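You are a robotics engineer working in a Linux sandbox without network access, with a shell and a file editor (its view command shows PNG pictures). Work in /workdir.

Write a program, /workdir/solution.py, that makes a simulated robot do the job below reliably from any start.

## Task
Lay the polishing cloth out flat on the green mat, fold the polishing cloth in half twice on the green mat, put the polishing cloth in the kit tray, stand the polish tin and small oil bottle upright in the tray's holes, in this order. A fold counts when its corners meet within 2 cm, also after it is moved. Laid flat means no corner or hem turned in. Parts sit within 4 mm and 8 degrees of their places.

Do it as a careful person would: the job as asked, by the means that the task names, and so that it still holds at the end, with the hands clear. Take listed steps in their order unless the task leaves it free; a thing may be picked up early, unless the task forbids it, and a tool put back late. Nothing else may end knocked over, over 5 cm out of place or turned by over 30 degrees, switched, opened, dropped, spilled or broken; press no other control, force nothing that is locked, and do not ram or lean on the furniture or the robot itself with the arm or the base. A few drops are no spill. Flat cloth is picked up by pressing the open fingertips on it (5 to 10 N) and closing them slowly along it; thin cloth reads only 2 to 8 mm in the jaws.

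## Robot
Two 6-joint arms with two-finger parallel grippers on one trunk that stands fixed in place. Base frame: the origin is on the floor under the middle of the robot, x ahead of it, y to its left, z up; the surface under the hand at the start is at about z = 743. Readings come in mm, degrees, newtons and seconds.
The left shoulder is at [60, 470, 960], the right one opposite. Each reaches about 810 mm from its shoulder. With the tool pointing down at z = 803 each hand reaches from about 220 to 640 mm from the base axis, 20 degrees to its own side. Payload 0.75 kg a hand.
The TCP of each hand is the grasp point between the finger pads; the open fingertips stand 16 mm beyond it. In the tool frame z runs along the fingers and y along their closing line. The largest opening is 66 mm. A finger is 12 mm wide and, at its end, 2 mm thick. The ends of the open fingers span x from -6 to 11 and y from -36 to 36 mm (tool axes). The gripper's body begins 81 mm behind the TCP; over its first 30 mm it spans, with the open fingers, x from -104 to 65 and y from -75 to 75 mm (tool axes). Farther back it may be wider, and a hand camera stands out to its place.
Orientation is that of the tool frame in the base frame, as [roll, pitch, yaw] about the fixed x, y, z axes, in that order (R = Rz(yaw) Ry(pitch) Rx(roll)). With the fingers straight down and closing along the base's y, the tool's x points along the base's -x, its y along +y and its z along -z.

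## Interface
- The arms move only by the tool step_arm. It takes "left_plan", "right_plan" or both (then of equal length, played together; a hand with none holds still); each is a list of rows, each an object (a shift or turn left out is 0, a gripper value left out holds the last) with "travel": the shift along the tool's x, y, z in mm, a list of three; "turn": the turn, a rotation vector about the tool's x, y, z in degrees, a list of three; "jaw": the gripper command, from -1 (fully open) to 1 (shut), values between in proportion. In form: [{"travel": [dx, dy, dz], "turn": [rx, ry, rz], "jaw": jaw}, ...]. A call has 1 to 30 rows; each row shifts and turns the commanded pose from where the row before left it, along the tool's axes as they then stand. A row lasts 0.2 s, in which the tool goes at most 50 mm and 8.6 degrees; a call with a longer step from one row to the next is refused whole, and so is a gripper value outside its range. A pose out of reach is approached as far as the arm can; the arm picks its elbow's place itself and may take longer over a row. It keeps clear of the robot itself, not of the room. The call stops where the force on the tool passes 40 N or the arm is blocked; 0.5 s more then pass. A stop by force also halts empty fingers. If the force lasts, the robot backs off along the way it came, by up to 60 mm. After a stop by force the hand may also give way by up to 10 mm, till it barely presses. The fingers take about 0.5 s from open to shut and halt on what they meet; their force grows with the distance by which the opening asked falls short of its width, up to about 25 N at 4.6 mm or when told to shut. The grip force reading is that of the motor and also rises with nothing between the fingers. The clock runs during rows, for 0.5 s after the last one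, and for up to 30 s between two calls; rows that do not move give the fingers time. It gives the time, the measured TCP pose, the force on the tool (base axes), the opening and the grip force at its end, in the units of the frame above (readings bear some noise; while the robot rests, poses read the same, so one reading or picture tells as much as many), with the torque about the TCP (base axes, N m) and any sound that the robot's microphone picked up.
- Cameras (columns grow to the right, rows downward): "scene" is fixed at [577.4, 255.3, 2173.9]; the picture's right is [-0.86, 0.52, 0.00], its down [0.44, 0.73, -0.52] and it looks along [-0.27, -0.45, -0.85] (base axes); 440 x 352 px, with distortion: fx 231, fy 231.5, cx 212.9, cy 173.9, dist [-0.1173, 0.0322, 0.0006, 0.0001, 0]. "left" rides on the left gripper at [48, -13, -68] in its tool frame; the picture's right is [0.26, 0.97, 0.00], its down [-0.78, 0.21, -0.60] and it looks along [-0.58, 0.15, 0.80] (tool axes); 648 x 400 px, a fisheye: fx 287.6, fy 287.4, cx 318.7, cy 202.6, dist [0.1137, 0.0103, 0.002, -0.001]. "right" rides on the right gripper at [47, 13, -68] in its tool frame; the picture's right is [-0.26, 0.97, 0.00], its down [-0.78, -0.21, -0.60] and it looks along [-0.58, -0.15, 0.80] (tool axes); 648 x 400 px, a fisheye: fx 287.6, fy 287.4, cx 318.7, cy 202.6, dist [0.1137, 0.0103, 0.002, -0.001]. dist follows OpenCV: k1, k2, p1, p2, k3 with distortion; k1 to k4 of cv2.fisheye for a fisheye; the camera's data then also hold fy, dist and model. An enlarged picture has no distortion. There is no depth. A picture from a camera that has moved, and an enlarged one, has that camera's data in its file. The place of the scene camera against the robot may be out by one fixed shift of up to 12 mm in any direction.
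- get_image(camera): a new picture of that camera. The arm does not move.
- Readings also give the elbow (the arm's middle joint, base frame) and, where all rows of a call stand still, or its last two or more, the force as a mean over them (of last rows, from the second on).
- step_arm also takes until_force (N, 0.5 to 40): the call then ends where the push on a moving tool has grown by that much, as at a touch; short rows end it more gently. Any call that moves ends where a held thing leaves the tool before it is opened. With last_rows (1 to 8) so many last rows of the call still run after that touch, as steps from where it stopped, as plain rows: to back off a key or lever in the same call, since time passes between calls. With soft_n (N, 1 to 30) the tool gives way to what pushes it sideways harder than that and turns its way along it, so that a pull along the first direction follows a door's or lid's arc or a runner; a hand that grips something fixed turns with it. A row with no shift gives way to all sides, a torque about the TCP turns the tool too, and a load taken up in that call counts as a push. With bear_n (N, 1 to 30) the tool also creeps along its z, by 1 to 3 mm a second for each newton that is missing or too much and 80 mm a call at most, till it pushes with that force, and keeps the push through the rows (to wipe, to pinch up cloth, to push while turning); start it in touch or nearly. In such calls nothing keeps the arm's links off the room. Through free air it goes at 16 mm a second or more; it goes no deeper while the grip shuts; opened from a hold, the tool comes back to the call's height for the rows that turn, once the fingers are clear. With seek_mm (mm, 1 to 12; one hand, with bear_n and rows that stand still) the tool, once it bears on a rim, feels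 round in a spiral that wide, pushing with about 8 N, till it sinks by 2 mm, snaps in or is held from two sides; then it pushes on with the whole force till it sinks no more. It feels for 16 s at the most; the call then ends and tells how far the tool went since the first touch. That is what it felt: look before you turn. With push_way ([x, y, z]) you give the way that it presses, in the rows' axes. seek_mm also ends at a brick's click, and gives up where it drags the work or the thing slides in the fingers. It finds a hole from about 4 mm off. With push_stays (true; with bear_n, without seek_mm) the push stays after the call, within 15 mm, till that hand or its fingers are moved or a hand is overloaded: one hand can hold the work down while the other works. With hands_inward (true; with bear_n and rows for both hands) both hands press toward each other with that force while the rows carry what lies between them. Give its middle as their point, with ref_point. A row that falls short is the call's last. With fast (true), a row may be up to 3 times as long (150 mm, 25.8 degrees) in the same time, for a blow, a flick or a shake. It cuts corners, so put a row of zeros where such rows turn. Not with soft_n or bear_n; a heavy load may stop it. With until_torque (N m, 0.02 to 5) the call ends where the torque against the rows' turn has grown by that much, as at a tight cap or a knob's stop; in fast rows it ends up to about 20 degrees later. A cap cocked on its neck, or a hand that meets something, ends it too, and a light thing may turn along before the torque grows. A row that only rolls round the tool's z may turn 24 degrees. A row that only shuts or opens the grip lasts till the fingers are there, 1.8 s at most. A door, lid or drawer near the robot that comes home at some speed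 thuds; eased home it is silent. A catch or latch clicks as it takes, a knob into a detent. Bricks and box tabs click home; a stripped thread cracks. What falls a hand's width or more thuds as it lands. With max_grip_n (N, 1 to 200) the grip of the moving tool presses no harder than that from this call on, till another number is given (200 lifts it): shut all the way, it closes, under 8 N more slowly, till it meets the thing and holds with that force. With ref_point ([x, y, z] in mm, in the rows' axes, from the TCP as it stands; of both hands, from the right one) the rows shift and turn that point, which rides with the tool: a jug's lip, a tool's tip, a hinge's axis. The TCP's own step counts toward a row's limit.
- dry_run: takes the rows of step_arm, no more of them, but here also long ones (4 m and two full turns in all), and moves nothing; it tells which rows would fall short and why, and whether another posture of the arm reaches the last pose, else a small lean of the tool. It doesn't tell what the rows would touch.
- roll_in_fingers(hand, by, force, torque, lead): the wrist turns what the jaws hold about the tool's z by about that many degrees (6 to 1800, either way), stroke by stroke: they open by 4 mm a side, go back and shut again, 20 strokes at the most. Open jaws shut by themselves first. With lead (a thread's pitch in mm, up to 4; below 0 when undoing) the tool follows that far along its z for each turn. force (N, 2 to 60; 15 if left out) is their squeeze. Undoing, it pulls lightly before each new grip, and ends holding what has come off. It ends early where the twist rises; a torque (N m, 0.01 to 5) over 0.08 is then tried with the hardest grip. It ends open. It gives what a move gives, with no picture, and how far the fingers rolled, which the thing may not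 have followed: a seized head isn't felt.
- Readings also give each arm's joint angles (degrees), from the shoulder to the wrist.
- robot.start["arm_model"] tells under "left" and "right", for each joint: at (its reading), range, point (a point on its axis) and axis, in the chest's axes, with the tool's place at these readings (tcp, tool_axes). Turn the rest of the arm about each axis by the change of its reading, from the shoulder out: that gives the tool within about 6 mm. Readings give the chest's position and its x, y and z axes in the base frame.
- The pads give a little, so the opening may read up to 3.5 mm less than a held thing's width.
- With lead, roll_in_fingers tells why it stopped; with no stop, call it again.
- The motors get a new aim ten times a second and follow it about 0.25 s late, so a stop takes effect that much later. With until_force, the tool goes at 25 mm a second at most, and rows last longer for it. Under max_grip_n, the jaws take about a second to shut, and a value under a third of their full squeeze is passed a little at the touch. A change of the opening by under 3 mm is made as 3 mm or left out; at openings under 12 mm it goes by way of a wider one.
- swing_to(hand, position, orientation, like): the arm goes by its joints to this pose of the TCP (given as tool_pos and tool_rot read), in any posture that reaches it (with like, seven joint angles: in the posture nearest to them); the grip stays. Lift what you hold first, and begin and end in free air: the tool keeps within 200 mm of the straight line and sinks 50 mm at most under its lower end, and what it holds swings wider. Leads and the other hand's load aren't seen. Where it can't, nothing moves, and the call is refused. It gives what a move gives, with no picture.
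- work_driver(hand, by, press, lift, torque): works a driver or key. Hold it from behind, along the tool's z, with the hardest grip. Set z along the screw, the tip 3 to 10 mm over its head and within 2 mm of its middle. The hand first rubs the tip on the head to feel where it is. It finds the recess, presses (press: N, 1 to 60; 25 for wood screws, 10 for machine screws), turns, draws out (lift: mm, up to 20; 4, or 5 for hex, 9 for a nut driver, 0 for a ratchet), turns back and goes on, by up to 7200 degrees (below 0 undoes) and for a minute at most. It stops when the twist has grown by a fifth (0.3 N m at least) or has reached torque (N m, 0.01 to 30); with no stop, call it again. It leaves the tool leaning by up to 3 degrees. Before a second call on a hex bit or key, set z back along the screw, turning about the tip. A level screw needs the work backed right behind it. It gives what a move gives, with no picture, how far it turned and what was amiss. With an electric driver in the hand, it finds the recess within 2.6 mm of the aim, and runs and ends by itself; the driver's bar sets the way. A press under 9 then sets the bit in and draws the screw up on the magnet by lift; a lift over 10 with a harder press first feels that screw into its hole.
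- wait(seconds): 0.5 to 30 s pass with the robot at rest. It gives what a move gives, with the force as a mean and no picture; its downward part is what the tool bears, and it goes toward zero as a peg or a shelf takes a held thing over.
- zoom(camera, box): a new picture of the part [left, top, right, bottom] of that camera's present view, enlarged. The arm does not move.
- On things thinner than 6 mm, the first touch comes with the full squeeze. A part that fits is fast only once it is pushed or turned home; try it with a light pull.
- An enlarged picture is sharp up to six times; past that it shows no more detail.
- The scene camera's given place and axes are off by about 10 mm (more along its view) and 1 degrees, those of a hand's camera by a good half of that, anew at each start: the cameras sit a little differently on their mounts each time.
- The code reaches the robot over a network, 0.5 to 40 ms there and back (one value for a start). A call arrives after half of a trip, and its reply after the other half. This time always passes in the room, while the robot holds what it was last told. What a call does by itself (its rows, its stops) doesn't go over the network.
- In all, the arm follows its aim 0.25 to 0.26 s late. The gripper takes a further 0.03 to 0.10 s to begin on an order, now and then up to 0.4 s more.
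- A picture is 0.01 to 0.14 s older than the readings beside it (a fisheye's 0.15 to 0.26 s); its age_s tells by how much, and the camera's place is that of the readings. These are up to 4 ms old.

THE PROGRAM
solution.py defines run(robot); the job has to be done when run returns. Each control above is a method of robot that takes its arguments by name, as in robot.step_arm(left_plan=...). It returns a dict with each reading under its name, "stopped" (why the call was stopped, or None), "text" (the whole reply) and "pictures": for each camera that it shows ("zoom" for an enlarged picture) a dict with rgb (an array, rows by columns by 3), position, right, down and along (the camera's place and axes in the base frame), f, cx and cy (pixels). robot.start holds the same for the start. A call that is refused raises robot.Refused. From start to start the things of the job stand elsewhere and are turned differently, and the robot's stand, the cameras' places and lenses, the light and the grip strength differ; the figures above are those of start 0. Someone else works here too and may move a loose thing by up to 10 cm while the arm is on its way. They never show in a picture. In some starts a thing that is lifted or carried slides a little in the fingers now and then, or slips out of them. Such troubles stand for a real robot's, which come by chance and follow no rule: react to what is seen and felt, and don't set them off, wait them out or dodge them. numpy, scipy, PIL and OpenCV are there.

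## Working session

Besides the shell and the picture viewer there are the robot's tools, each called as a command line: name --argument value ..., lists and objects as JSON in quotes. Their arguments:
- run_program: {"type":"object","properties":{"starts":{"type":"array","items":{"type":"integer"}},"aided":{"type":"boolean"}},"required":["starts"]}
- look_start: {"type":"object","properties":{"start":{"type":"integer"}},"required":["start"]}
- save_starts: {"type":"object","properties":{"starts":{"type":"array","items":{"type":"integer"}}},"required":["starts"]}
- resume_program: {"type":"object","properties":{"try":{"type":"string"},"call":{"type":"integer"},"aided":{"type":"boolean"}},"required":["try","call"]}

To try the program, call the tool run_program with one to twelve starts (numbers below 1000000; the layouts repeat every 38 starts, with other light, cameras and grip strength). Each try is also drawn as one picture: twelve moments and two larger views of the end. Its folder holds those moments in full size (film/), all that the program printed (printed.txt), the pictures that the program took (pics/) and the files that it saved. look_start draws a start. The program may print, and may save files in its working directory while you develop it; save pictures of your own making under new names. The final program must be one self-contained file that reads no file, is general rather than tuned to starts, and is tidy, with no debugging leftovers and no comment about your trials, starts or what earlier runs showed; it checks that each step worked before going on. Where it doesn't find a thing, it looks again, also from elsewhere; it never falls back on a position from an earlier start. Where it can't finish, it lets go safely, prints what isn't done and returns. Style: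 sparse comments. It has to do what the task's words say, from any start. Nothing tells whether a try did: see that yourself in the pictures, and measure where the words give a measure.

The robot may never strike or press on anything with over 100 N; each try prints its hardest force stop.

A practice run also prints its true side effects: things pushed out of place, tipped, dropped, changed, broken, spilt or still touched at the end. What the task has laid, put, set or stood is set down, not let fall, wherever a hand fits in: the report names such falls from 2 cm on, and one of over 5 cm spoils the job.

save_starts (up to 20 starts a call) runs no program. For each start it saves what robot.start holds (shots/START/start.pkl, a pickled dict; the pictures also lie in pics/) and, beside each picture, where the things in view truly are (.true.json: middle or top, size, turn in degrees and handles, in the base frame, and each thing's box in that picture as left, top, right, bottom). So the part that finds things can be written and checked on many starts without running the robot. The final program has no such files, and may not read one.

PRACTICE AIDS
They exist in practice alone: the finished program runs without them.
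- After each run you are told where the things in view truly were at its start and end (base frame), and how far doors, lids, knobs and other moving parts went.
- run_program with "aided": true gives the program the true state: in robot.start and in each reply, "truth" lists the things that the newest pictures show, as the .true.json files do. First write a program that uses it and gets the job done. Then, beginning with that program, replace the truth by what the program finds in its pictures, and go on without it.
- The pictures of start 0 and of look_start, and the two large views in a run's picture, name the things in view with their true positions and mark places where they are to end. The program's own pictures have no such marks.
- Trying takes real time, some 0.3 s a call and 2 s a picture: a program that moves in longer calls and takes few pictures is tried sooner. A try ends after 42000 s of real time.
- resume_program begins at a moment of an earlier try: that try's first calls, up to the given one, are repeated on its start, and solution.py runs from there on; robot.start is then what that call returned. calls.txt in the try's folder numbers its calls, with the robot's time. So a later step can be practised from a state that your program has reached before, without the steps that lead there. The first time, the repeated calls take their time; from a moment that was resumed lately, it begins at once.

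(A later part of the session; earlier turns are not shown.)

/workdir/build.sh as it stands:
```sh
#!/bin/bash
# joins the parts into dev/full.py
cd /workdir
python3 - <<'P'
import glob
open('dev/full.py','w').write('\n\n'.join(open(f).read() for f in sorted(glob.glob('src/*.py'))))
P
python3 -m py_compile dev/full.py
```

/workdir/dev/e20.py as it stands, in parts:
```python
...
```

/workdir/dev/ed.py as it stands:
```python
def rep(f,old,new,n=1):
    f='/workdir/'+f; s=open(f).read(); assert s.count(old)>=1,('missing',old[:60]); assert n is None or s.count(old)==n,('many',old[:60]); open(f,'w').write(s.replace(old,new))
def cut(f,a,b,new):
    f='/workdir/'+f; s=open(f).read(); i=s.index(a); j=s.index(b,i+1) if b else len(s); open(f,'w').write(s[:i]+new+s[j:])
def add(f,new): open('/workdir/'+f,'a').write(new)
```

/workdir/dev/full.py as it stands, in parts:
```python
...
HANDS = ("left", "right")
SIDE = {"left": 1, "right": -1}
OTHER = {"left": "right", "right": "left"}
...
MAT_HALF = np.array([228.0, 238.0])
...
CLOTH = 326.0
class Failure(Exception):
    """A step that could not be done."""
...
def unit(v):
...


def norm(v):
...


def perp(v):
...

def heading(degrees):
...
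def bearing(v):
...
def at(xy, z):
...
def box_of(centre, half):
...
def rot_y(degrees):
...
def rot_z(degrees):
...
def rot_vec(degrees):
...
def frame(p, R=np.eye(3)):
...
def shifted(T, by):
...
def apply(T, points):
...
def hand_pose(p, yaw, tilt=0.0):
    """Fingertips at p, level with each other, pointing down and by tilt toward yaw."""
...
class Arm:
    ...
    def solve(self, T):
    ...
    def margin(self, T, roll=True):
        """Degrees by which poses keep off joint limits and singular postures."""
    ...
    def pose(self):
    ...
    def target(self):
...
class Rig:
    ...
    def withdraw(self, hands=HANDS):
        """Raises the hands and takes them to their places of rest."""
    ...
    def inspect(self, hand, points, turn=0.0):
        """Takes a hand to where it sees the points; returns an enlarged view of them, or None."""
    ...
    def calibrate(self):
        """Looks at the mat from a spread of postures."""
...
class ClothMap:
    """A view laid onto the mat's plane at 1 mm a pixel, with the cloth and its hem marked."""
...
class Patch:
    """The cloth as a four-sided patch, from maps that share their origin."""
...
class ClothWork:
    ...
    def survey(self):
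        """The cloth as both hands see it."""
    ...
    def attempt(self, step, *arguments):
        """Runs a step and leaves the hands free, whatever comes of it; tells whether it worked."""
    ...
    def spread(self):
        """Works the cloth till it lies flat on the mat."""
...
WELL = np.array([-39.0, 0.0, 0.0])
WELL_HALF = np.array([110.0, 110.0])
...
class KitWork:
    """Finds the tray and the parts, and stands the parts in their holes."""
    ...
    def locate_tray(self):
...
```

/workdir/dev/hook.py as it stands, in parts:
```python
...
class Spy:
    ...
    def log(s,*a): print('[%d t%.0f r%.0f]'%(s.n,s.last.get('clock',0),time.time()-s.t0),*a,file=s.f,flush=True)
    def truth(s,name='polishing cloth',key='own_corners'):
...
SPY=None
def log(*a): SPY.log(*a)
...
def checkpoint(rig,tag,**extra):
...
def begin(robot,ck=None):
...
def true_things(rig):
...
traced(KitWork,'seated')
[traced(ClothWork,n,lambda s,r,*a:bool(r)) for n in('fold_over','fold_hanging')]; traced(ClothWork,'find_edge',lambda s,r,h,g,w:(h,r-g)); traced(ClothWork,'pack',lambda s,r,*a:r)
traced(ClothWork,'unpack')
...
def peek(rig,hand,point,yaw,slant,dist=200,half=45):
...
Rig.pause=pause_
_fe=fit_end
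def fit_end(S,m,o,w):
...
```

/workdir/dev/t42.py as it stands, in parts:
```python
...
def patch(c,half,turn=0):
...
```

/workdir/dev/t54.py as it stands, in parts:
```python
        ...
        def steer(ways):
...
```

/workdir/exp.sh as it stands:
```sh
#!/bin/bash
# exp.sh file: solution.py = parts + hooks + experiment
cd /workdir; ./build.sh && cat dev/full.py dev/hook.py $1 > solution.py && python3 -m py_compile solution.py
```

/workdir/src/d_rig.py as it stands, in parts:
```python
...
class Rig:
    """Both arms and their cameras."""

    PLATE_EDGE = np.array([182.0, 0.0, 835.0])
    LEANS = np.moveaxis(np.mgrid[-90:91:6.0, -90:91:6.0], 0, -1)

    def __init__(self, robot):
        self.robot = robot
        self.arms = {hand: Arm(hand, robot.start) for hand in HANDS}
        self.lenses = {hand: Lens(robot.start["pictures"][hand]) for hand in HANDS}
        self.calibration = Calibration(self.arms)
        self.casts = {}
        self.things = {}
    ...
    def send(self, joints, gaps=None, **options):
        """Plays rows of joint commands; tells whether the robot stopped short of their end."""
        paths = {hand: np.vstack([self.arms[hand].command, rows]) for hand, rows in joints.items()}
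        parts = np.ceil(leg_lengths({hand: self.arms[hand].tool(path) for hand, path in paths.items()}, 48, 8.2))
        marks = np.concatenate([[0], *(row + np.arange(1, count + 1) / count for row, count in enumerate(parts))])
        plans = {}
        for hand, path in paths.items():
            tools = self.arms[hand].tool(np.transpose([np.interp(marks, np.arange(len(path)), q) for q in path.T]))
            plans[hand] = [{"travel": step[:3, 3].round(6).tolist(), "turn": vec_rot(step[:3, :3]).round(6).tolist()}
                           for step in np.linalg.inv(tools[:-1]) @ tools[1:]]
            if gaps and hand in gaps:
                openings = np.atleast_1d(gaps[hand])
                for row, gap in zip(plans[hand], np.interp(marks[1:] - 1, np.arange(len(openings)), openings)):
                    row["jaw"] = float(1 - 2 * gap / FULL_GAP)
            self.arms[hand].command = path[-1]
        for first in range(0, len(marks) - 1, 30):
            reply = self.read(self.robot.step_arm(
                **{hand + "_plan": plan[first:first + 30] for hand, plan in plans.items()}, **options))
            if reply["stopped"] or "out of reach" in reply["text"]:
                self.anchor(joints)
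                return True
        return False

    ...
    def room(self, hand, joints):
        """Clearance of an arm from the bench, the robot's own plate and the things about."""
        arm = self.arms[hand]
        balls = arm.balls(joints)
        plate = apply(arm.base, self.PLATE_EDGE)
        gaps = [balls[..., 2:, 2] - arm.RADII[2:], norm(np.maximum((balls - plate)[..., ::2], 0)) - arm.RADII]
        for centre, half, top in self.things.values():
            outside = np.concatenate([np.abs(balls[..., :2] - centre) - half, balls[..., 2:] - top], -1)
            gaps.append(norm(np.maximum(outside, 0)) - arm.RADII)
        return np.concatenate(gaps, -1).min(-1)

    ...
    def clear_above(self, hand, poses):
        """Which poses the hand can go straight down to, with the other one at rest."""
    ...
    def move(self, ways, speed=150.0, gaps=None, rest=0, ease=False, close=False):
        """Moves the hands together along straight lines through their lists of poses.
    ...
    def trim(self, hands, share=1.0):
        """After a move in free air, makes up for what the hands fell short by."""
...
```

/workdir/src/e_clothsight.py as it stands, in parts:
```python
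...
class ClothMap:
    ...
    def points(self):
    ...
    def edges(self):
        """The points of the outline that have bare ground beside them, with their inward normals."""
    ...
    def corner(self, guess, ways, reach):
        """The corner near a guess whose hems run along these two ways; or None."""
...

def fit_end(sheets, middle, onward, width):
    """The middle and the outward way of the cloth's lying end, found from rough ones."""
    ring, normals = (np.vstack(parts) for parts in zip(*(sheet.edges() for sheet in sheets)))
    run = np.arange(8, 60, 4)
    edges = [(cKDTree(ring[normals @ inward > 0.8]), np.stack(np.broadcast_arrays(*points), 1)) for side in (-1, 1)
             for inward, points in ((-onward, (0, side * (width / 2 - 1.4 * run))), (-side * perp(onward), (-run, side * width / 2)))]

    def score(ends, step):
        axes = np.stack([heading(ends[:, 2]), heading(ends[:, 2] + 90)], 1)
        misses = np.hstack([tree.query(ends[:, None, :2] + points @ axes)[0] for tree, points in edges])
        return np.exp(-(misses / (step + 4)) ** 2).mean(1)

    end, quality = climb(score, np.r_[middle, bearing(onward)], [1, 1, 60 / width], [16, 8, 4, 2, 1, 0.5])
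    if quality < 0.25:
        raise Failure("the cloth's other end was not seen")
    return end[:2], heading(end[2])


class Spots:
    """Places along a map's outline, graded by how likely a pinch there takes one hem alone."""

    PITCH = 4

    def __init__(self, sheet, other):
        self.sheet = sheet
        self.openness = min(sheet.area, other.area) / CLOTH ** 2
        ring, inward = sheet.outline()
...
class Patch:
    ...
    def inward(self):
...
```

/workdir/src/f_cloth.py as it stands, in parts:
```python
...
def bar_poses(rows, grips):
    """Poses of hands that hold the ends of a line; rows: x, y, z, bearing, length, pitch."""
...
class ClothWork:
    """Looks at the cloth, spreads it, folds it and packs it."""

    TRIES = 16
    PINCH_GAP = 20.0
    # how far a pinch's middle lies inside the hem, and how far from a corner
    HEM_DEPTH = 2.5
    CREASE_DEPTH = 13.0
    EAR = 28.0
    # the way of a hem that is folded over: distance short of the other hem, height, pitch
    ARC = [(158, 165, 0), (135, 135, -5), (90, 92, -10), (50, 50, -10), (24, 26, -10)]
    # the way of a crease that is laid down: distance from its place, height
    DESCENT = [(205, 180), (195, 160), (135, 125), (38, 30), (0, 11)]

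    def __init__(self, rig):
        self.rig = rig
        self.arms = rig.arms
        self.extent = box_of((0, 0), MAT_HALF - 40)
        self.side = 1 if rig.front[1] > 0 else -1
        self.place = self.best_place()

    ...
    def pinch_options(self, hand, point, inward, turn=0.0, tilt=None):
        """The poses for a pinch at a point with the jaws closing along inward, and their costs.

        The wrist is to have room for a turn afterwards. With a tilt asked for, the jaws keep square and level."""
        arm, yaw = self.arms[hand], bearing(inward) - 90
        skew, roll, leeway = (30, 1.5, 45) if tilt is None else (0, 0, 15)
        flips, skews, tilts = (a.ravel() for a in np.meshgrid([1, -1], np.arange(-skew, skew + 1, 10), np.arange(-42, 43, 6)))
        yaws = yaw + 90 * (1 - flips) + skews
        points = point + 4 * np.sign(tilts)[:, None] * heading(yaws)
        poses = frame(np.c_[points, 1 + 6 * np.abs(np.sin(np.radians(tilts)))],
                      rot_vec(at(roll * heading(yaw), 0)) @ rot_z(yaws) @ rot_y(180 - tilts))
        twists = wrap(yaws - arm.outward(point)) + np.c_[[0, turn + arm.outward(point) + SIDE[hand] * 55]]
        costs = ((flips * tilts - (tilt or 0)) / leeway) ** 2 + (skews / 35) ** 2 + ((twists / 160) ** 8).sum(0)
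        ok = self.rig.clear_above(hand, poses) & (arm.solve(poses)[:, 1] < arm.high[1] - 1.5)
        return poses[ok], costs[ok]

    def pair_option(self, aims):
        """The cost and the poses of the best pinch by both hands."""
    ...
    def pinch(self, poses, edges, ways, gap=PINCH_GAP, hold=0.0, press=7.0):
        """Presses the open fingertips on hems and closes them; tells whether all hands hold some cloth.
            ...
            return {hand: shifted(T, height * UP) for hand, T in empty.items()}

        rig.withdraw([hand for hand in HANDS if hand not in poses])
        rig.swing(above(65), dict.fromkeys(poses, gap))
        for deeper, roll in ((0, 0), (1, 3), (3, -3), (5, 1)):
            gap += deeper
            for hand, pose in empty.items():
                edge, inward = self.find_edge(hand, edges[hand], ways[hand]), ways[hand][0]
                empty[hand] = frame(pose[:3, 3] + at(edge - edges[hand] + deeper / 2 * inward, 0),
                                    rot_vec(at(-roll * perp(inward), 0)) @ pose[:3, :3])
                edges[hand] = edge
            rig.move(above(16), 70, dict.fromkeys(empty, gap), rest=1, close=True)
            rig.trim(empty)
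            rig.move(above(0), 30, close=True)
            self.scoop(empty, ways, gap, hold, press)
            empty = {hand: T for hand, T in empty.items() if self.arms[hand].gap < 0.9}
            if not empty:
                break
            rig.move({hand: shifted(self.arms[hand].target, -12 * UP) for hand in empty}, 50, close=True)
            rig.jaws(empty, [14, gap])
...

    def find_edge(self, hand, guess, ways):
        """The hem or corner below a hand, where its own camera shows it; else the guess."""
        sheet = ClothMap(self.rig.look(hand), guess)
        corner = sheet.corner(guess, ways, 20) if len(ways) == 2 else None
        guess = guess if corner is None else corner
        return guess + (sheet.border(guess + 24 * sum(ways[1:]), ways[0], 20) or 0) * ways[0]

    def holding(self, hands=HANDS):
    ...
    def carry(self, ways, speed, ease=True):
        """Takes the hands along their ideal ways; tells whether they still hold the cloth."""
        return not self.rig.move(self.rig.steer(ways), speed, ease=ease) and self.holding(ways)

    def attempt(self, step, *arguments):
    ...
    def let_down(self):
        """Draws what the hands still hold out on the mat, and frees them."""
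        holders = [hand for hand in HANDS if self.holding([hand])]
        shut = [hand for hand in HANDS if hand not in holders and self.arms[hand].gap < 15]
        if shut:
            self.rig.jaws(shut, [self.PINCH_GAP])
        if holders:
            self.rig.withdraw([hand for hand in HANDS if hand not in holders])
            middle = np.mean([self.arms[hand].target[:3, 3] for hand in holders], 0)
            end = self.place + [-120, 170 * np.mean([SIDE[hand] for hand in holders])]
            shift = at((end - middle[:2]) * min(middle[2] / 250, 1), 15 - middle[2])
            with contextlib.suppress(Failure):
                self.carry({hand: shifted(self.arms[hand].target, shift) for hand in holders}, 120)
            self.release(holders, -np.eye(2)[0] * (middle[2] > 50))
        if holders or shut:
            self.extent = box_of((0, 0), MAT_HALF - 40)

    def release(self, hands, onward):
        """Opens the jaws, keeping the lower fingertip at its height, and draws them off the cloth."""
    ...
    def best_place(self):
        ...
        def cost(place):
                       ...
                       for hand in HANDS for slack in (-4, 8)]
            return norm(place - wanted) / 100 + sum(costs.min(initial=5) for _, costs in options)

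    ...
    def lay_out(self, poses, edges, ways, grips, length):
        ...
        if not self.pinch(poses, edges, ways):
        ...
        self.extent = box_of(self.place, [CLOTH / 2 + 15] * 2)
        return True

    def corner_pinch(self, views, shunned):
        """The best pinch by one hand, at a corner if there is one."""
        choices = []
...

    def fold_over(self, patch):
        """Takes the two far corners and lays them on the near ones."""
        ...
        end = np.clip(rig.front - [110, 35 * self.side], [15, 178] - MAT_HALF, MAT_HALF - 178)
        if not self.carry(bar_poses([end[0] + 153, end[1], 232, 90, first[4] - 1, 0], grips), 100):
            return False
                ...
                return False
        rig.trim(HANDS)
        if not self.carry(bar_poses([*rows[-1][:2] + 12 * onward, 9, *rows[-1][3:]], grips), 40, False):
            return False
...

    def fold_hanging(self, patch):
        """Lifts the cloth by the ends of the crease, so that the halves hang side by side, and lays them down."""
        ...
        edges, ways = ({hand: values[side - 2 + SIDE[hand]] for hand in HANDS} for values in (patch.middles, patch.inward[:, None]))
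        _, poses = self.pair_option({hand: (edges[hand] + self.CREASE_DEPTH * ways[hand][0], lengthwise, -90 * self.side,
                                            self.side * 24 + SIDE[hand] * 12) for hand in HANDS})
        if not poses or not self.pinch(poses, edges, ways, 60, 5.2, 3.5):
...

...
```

```bash
cd /workdir/dev; cp ../src/f_cloth.py ../old/f_cloth_072.py; cp ../src/e_clothsight.py ../old/e_clothsight_072.py; cat > p1.py <<'E'
from ed import *
R='src/d_rig.py'; C='src/f_cloth.py'; S='src/e_clothsight.py'
rep(R,'''    PLATE_EDGE = np.array([182.0, 0.0, 835.0])
''','''    # the upper front edge of the robot's plate, and the upper front left corner of its trunk
    PLATE_EDGE = np.array([186.0, 0.0, 838.0])
    TRUNK_CORNER = np.array([130.0, 150.0, 1500.0])
''')
rep(R,'''tells whether the robot stopped short of their end."""''','''tells why the robot stopped short of their end, if it did."""''')
rep(R,'''                return True
        return False

    def read''','''                return reply["stopped"] or "out of reach"
        return ""

    def read''')
rep(R,'''        for centre, half, top in self.things.values():
            outside''','''        trunk = (arm.base[:2, 3], self.TRUNK_CORNER[:2], self.TRUNK_CORNER[2] + arm.base[2, 3])
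        for centre, half, top in (trunk, *self.things.values()):
            outside''')
cut(S,'def fit_end','class Spots','')
rep(C,'''        return not self.rig.move(self.rig.steer(ways), speed, ease=ease) and self.holding(ways)
''','''        poses = self.rig.steer(ways)
        for _ in range(5):
            stop = self.rig.move(poses, speed, ease=ease)
            # the robot also reports a loss where cloth merely settles in the jaws
            if "left the tool" not in stop or not self.holding(ways):
                break
            done = np.argmin(sum(norm((T - self.arms[hand].pose)[:, :3, 3]) for hand, T in poses.items()))
            poses = {hand: T[done:] for hand, T in poses.items()}
        return not stop and self.holding(ways)
''')
rep(C,'''        costs = ((flips * tilts - (tilt or 0)) / leeway) ** 2 + (skews / 35) ** 2 + ((twists / 160) ** 8).sum(0)
        ok = self.rig.clear_above(hand, poses) & (arm.solve(poses)[:, 1] < arm.high[1] - 1.5)
''','''        spare = arm.high[1] - arm.solve(poses)[:, 1]
        costs = ((flips * tilts - (tilt or 0)) / leeway) ** 2 + (skews / 35) ** 2 + ((twists / 160) ** 8).sum(0)
        costs += (np.maximum(12 - spare, 0) / 16) ** 2
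        ok = self.rig.clear_above(hand, poses) & (spare > 1.5)
''')
rep(C,'''                empty[hand] = frame(pose[:3, 3] + at(edge - edges[hand] + deeper / 2 * inward, 0),
                                    rot_vec(at(-roll * perp(inward), 0)) @ pose[:3, :3])
                edges[hand] = edge
''','''                options = frame(pose[:3, 3] + at(edge - edges[hand] + deeper / 2 * inward, 0),
                                rot_vec(at(-roll * perp(inward), 0)) @ pose[:3, :3] @ rot_y([0, 4, -4, 8, -8]))
                margins = self.arms[hand].margin(shifted(options, at(4 * inward, 0)))
                if margins.max() < -1:
                    raise Failure("a hem was out of reach")
                empty[hand], edges[hand] = options[np.argmax(np.minimum(margins, 2))], edge
''')
rep(C,'''    def find_edge(self, hand, guess, ways):''','''    def find_edge(self, hand, guess, ways, reach=20):''')
rep(C,'''sheet.corner(guess, ways, 20) if''','''sheet.corner(guess, ways, reach) if''')
rep(C,'''            middle = np.mean([self.arms[hand].target[:3, 3] for hand in holders], 0)
            end = self.place + [-120, 170 * np.mean([SIDE[hand] for hand in holders])]
''','''            points = np.array([self.arms[hand].target[:3, 3] for hand in holders])
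            middle = points.mean(0)
            end = self.place + [np.ptp(points[:, 0]) / 2 - 90, 170 * np.mean([SIDE[hand] for hand in holders])]
''')
cut(C,'''        if not self.carry(bar_poses([end[0] + 153''','''        rig.trim(HANDS)
        if not self.carry(bar_poses([*rows''','''        upright = {hand: hand_pose(0, bearing(-R[:2, 0]), -5)[:3, :3] for hand, R in grips.items()}
        rows = [(end[0] + short, end[1], z, 90, first[4] - 1, 0) for short, z in self.RISE]
        if not self.carry(bar_poses(rows, upright), 100):
            return False
        left, right = (self.find_edge(hand, end + [0, SIDE[hand] * CLOTH / 2], np.diag([1, -SIDE[hand]]), 34) for hand in HANDS)
        end, onward = (left + right) / 2, perp(unit(left - right))
        rows = [(*end + aside * perp(onward) - short * onward, z, bearing(onward) - 90, first[4] - 1, -10) for short, z in self.FALL]
        if not self.carry(bar_poses(rows, grips), 90):
            return False
''')
rep(C,'''    # the way of a hem that is folded over: distance short of the other hem, height, pitch
    ARC = [(158, 165, 0), (135, 135, -5), (90, 92, -10), (50, 50, -10), (24, 26, -10)]
''','''    # the way of a hem that is folded over: distance short of the other hem, height
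    RISE = [(153, 232), (158, 165), (135, 135)]
    FALL = [(90, 92), (50, 50), (24, 26)]
''')
rep(C,'''        _, poses = self.pair_option({hand: (edges[hand] + self.CREASE_DEPTH * ways[hand][0], lengthwise, -90 * self.side,
                                            self.side * 24 + SIDE[hand] * 12) for hand in HANDS})''','''        _, poses = self.pair_option({hand: (edges[hand] + self.CREASE_DEPTH * ways[hand][0] + self.CREEP * patch.inward[side],
                                            lengthwise, -90 * self.side, self.side * 24 + SIDE[hand] * 12) for hand in HANDS})''')
rep(C,'''    EAR = 28.0
''','''    EAR = 28.0
    # how far the upper half of a hanging fold gains on the crease as it is laid down
    CREEP = 3.0
''')
H='dev/hook.py'
cut(H,'_fe=fit_end',None,'''_fe=ClothWork.find_edge
def fe_(s,h,g,w,reach=20):
    r=_fe(s,h,g,w,reach); T=SPY.truth()
    if reach>20 and T is not None: log('fit_end',h,r-g,'true',T[np.argmin(norm(T-at(r,0)))]-at(r,0))
    return r
ClothWork.find_edge=fe_
''')
rep(H,"lambda s,r,h,g,w:(h,r-g)","lambda s,r,h,g,*w:(h,r-g)")
E
python3 p1.py; cd ..; ./exp.sh dev/e20.py; cat dev/t54.py dev/sp.py
```

```text
# dry test of lay-out, folds and pack: t54.py dx,turn ...
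from t42 import *
for s in eval(os.environ.get("S","7,10,1,26,21,2,3,0,25,18")):
    o=[]
    for spec in sys.argv[1:]:
        dx,turn=eval(spec)
        rig=ideal(s); W=ClothWork(fake(rig)); r=[]; _p,_r,_s=W.pinch,W.release,rig.steer; rig.pause=lambda s:None
        W.pinch=lambda P,*a,**k:(r.append('T'+','.join('%d/%d'%(yt(T)[0],np.degrees(np.arcsin(-T[2,0])).round()) for T in P.values())),_p(P,*a,**k))[1]
        def steer(ways):
            out=_s(ways); e=[int(norm(vec_rot(np.reshape(ways[h],(-1,4,4))[-1,:3,:3].T@out[h][-1,:3,:3]))) for h in out]
            if len(e)>1 and max(e)>8: r.append(','.join(map(str,e)))
            return out
        rig.steer=steer
        W.find_edge=lambda h,g,w:g; rig.look=lambda *a,**k:None; full.ClothMap=lambda *a:None; full.fit_end=lambda S,m,o,w:(m,o)
        try:
            r.append('ok' if W.fold_over(patch(W.place+[dx,0],[163,163],turn)) else 'NO'); rig.withdraw()
            r.append('ok' if W.fold_hanging(patch(W.extent.mean(0)[:2]+[dx,0],[80,165],turn)) else 'NO'); rig.withdraw()
            r.append('ok' if W.pack(patch(W.extent.mean(0)[:2]+[dx,0],[85,81],turn),frame([-40,-385,0])) else 'NO'); rig.withdraw()
        except Failure as e: r.append(str(e)[:12])
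        o.append(' '.join(map(str,r)))
    print('%2d'%s,rig.mat[:2].astype(int),(W.place+rig.mat[:2]).astype(int),'\n             '.join(o))
# compact summary of runs: sp.py 'RUN*' [verbose from fold on]
import sys,glob,re,os,ast,numpy as np
def mis(C,a):
    C=np.array(C,float); D=np.linalg.norm(C[:,None]-C,axis=-1)
    return [int(x) for x in min([D[0,1],D[2,3]],[D[0,3],D[1,2]],key=sum)] if a>.38 else int(D.max())
for d in sorted(sum([glob.glob('/workdir/runs/'+p) for p in sys.argv[1].split(',')],[])):
    o=[]; folding=False
    for l in open(d+'/log.txt'):
        m=re.match(r'\[(\d+) t(\d+) r\d+\] (\w+) ?(.*)',l)
        if not m:
            if re.match(r'[\w.]*(Error|Failure|Refused)',l): o.append(l.strip()[-70:])
            continue
        n,t,k,r=m.groups(); c=lambda s:re.sub(r' +',' ',re.sub(r"[(),']|\.(?=[ \]])|np\.|_(?= )",'',s)).replace('[ ','[')
        if k=='patch':
            u=float(re.match(r'u([\d.]+)',r)[1]); a=float(re.search(r' a(\d\.\d+)',r)[1]); T=re.search(r'\[\[.*\]\]',r)
            if folding: o.append('<%s MIS %s>'%(n,T and mis(ast.literal_eval(T[0]),a)))
            else: o.append('<%s a%.2f%s>'%(n,a,' u%.1f'%u if u<3 else ''))
        elif k=='pinch': o.append('p'+''.join(re.findall(r'W(\d+)',r))+c(re.search(r'\[.*?\]',r)[0]))
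        elif k=='lay_out': folding=False; o.append('lay'+('' if 'True' in r else 'FAIL')+'/'.join(c(r).split()[1:3]))
        elif k in('fold','pack','trail','unpack','seated','insert','lifts_stack'): folding=k in('fold','pack'); o.append(k+('FAIL' if 'False' in r else ''))
        elif k=='STOP' and 'held thing' not in r: o.append('STOP%s %s'%(n,re.sub(r'^short.*row \d+:','',r)[:50]))
        elif k=='INFEASIBLE': o.append('INF%s %s'%(n,' '.join(re.findall(r'apart -?\d+|m-?\d+ r-?\d+',r))))
    print(os.path.basename(d)[9:]+':',*o,'t'+t)
```

```bash
cd /workdir/dev; sed -i 's/W.find_edge=lambda h,g,w:g;/W.find_edge=lambda h,g,*w:g;/' t54.py; time S=7,10,11,1,26,21,28,2,20,3,0,25,18 python3 t54.py 0,0
```

```text
Traceback (most recent call last):
  File "/workdir/dev/t54.py", line 16, in <module>
    r.append('ok' if W.fold_over(patch(W.place+[dx,0],[163,163],turn)) else 'NO'); rig.withdraw()
                     ~~~~~~~~~~~^^^^^^^^^^^^^^^^^^^^^^^^^^^^^^^^^^^^^^
  File "/workdir/dev/full.py", line 1373, in fold_over
    if not self.carry(bar_poses(rows, upright), 100):
           ~~~~~~~~~~^^^^^^^^^^^^^^^^^^^^^^^^^^^^^^^
  File "/workdir/dev/full.py", line 1191, in carry
    if "left the tool" not in stop or not self.holding(ways):
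       ^^^^^^^^^^^^^^^^^^^^^^^^^^^
TypeError: argument of type 'bool' is not iterable

real	0m0.721s
user	0m0.854s
sys	0m0.058s
```

```bash
cd /workdir/dev; cat t42.py
```

```text
# kinematic dry test of the folds on all layouts
from off import *
def fake(rig):
    rig.log=[]
    def send(joints,gaps=None,**k):
        J={h:np.array(r) for h,r in joints.items()}
        rig.log.append((rig.apart(J).min(),max((q[:,1]-rig.arms[h].high[1]-2).max() for h,q in J.items())))
        for h,r in joints.items():
            a=rig.arms[h]; a.command=r[-1]; a.joints=a.goal.copy()
            if gaps and h in gaps: a.gap=max(2,np.ravel(gaps[h])[-1])
        return False
    rig.send=send; return rig
def patch(c,half,turn=0):
    P=Patch.__new__(Patch); P.corners=c+np.array([[-1,-1],[1,-1],[1,1],[-1,1]])*half@rot_z(turn)[:2,:2].T; P.centre=np.array(c); P.sides=norm(np.roll(P.corners,-1,0)-P.corners); P.middles=(P.corners+np.roll(P.corners,-1,0))/2; return P
def lean(T): return (-T[:2,2]*57).round().astype(int).tolist()
if __name__=='__main__':
  seen=set()
  for s in range(38):
    rig=ideal(s)
    if not rig or tuple(rig.mat) in seen: continue
    seen.add(tuple(rig.mat)); W=ClothWork(fake(rig)); o=[]
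    _p,_r=W.pinch,W.release
    W.pinch=lambda P,*a,**k:(o.append(('P',[(int(norm(T[:2,3]-rig.arms[h].root)),*yt(T)) for h,T in P.items()])),_p(P,*a,**k))[1]
    W.release=lambda H,*a:(o.append(('R',[lean(rig.arms[h].target) for h in H])),_r(H,*a))
    try:
        W.find_edge=lambda h,g,w:g; W.lifts_stack=lambda *a:True; rig.look=lambda *a,**k:None; full.ClothMap=lambda *a:None; full.fit_end=lambda S,m,o,w:(m,o)
        o.append(W.fold(patch(W.place,[163,163]),0)); rig.withdraw()
        o.append(W.fold(patch(W.extent.mean(0)[:2],[81,163]),1,['right'])); rig.withdraw()
        o.append(W.pack(patch(W.extent.mean(0)[:2],[81,81]),frame([-40,-385,0])))
    except Failure as e: o.append(e)
    L=np.array(rig.log); print(s,rig.mat[:2].astype(int),str(o).translate(str.maketrans('','',"(),'")),'ap%.0f j2 %.1f'%(L[:,0].min(),L[:,1].max()))
```

```bash
cd /workdir/dev; sed -i 's/^        return False$/        return ""/' t42.py; time S=7,10,11,1,26,21,28,2,20,3,0,25,18 python3 t54.py 0,0
```

```text
 7 [393 -69] [415  -2] T-79/24,79/18 ok NO T90/0 ok
10 [393 -19] [415   0] T-79/18,79/18 ok NO T90/0 ok
11 [393  31] [415   0] T-79/18,79/18 ok NO T90/0 ok
 1 [393  81] [415  14] T-79/18,79/24 ok NO T90/0 ok
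26 [393 131] [415  64] T-89/12,69/29 5,13 0,11 0,12 ok T0/0,-180/-12 13,10 12,51 24,0 0,25 ok T90/0 ok
21 [443 -69] [415  -2] T-79/24,79/18 ok NO T90/0 ok
28 [443 -19] [415   0] T-79/18,79/18 ok NO T90/0 ok
 2 [443  31] [415   0] T-79/18,79/18 ok NO T90/0 ok
20 [443  81] [415  14] T-79/18,79/24 ok NO T90/0 ok
 3 [443 131] [415  64] T-89/12,69/29 5,13 0,11 0,12 ok T0/0,-180/-12 13,10 12,51 24,0 0,25 ok T90/0 ok
 0 [493 -19] [436   0] T-79/30,79/30 10,5 10,6 ok NO T90/0 ok
25 [493  81] [436  14] T-79/24,79/30 5,10 10,10 ok NO T90/0 ok
18 [543 -69] [486 -77] NO NO T90/0 ok
real	0m13.182s
user	0m12.550s
sys	0m0.820s
```

```bash
cd /workdir/dev; cat > p2.py <<'E'
from ed import *
R='src/d_rig.py'; C='src/f_cloth.py'; S='src/e_clothsight.py'
rep(R,'[130.0, 150.0, 1500.0]','[108.0, 100.0, 1500.0]')
rep(C,'''sum(costs.min(initial=5) for _, costs in options)''','''min(sum(costs.min(initial=5) for _, costs in options), 9)''')
cut(C,'    def fold_over','    def fold_hanging','''    def corners_pinch(self, patch):
        """The pinch of the open cloth's far corners, or else of its near ones."""
        for side, indices in ((np.argmin(patch.inward[:, 0]), [-3, 0]), (np.argmax(patch.inward[:, 0]), [0, -3])):
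            corners = dict(zip(HANDS, patch.corners[side + np.array(indices)]))
            ways = {hand: np.array([patch.inward[side], unit(corners[OTHER[hand]] - corners[hand])]) for hand in HANDS}
            _, poses = self.pair_option({hand: (corners[hand] + [self.HEM_DEPTH, self.EAR] @ ways[hand], ways[hand][0])
                                         for hand in HANDS})
            if poses:
                return poses, corners, ways
        raise Failure("the corners of the polishing cloth are out of reach")

    def fold_over(self, patch):
        """Takes two corners and lays them on the other two."""
        poses, corners, ways = self.corners_pinch(patch)
        if not self.pinch(poses, corners, ways):
            return False
        first, sense = self.bar, np.sign(ways["left"][0, 0])
        grips = {hand: rot_z(-first[3]) @ T[:3, :3] for hand, T in poses.items()}
        upright = {hand: hand_pose(0, bearing(-R[:2, 0]), -5)[:3, :3] for hand, R in grips.items()}
        aside = (first[:2] - np.mean(list(corners.values()), 0)) @ heading(first[3])
        centre = np.clip(self.rig.front - [28, 35 * self.side], [97, 178] - MAT_HALF, MAT_HALF - [97, 178])
        end, leftward = centre + [sense * CLOTH / 4, 0], heading(90)

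        def rows(way, pitch):
            return [(*end + aside * leftward + short * sense * perp(leftward), z, bearing(leftward), first[4] - 1, sense * pitch)
                    for short, z in way]

        if not self.carry(bar_poses(rows(self.RISE, 0), upright), 100):
            return False
        left, right = (self.find_edge(hand, end + SIDE[hand] * CLOTH / 2 * leftward, -np.diag([sense, SIDE[hand]]), 34)
                       for hand in HANDS)
        end, leftward = (left + right) / 2, unit(left - right)
        if not self.carry(bar_poses(rows(self.FALL[:-1], 10), grips), 90):
            return False
        self.rig.trim(HANDS)
        if not self.carry(bar_poses(rows(self.FALL[-1:], 10), grips), 40, False):
            return False
        self.release(HANDS, 0.4 * sense * heading(0))
        self.extent = box_of(end - [sense * CLOTH / 4, 0], [CLOTH / 4 + 20, CLOTH / 2 + 20])
        return True

''')
rep(C,"(50, 50), (24, 26)]","(50, 50), (24, 26), (12, 9)]")
E
python3 p2.py; ../build.sh; time S=7,10,11,1,26,21,28,2,20,3,0,25,18 python3 t54.py 0,0 -12,-5
```

```text
 7 [393 -69] [415  -2] T-79/24,79/18 ok T0/36,0/12 5,28 6,24 23,20 ok T90/0 ok
             T-84/24,84/12 ok T-5/30,-5/6 0,20 0,18 29,22 ok T85/0 ok
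10 [393 -19] [415   0] T-79/18,79/18 ok T0/36,0/12 5,28 6,24 23,20 ok T90/0 ok
             T-84/24,84/12 ok T-5/30,-5/6 0,20 0,18 29,22 ok T85/0 ok
11 [393  31] [415   0] T-79/18,79/18 ok T0/12,0/36 28,5 24,0 21,28 ok T90/0 ok
             T-84/24,84/12 ok T-5/6,-5/30 25,5 17,0 25,28 ok T85/0 ok
 1 [393  81] [415  14] T-79/18,79/24 ok T0/12,0/36 28,5 24,0 21,28 ok T90/0 ok
             T-84/24,84/12 ok T-5/6,-5/30 25,5 17,0 25,28 ok T85/0 ok
26 [393 131] [415  64] T-89/12,69/29 5,13 0,11 0,12 ok T0/6,0/30 16,0 17,0 25,28 ok T90/0 ok
             T-94/12,74/24 5,13 ok NO T85/6 ok
21 [443 -69] [415  -2] T-79/24,79/18 ok T0/36,0/12 5,28 6,24 23,20 ok T90/0 ok
             T-84/24,84/12 ok T-5/30,-5/6 0,20 0,18 29,22 ok T85/0 ok
28 [443 -19] [415   0] T-79/18,79/18 ok T0/36,0/12 5,28 6,24 23,20 ok T90/0 ok
             T-84/24,84/12 ok T-5/30,-5/6 0,20 0,18 29,22 ok T85/0 ok
 2 [443  31] [415   0] T-79/18,79/18 ok T0/12,0/36 28,5 24,0 21,28 ok T90/0 ok
             T-84/24,84/12 ok T-5/6,-5/30 25,5 17,0 25,28 ok T85/0 ok
20 [443  81] [415  14] T-79/18,79/24 ok T0/12,0/36 28,5 24,0 21,28 ok T90/0 ok
             T-84/24,84/12 ok T-5/6,-5/30 25,5 17,0 25,28 ok T85/0 ok
 3 [443 131] [415  64] T-89/12,69/29 5,13 0,11 0,12 ok T0/6,0/30 16,0 17,0 25,28 ok T90/0 ok
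             T-94/12,74/24 5,13 ok NO T85/6 ok
 0 [493 -19] [436   0] T-79/30,79/30 10,5 10,6 ok T0/36,0/12 5,28 6,24 23,20 ok T90/0 ok
             T-74/29,84/18 11,5 11,0 12,6 ok T-5/30,-5/6 0,20 0,18 29,22 ok T85/0 ok
25 [493  81] [436  14] T-79/24,79/30 5,10 10,10 ok T0/12,0/36 28,5 24,0 21,28 ok T90/0 ok
             T-74/23,74/18 11,0 10,4 ok T-5/6,-5/30 25,5 17,0 25,28 ok T85/0 ok
18 [543 -69] [486  -2] T-90/0,90/0 ok T0/36,0/12 0,29 6,24 23,20 ok T90/0 ok
             T-95/0,85/0 ok T-4/36,-5/12 5,25 6,24 23,20 ok T85/0 ok
real	0m33.858s
user	0m33.687s
sys	0m0.364s
```

```bash
cd /workdir; cat > dev/e21.py <<'E'
@guarded
def run(robot):
    global SNAP
    SNAP=False
    rig=begin(robot); rig.calibrate(); true_things(rig); W=ClothWork(rig); W.TRIES=6; K=KitWork(rig); K.tray=frame([-40,-385,0])
    P=W.spread(); checkpoint(rig,'flat',P=P); SNAP=True
    if not W.attempt(W.fold_over,P): return
    P=W.survey(); checkpoint(rig,'strip',P=P)
    if not W.attempt(W.fold_hanging,P): return
    P=W.survey(); m=W.side; c=P.corners[np.argmax(P.corners@[1,m])]-[8,8*m]; h=HANDS[int(m<0)]; rig.withdraw([OTHER[h]])
    peek(rig,h,c,-70*m,25,220); peek(rig,h,c,-85*m,58); rig.withdraw()
    K.locate_tray(); checkpoint(rig,'packet',P=P,tray=K.tray)
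    if P.area<.32*CLOTH**2 and W.attempt(W.pack,P,K.tray):
        well=apply(K.tray,WELL); P=Patch([ClothMap(rig.inspect('right',box_of(well,WELL_HALF)),well)]); checkpoint(rig,'packed',P=P,tray=K.tray)
        c=P.corners[np.argmax(P.corners@[-m,1])]-[-8*m,8]; peek(rig,'right',c,0,15,220)
E
./exp.sh dev/e21.py
```

```text
(no output)
```

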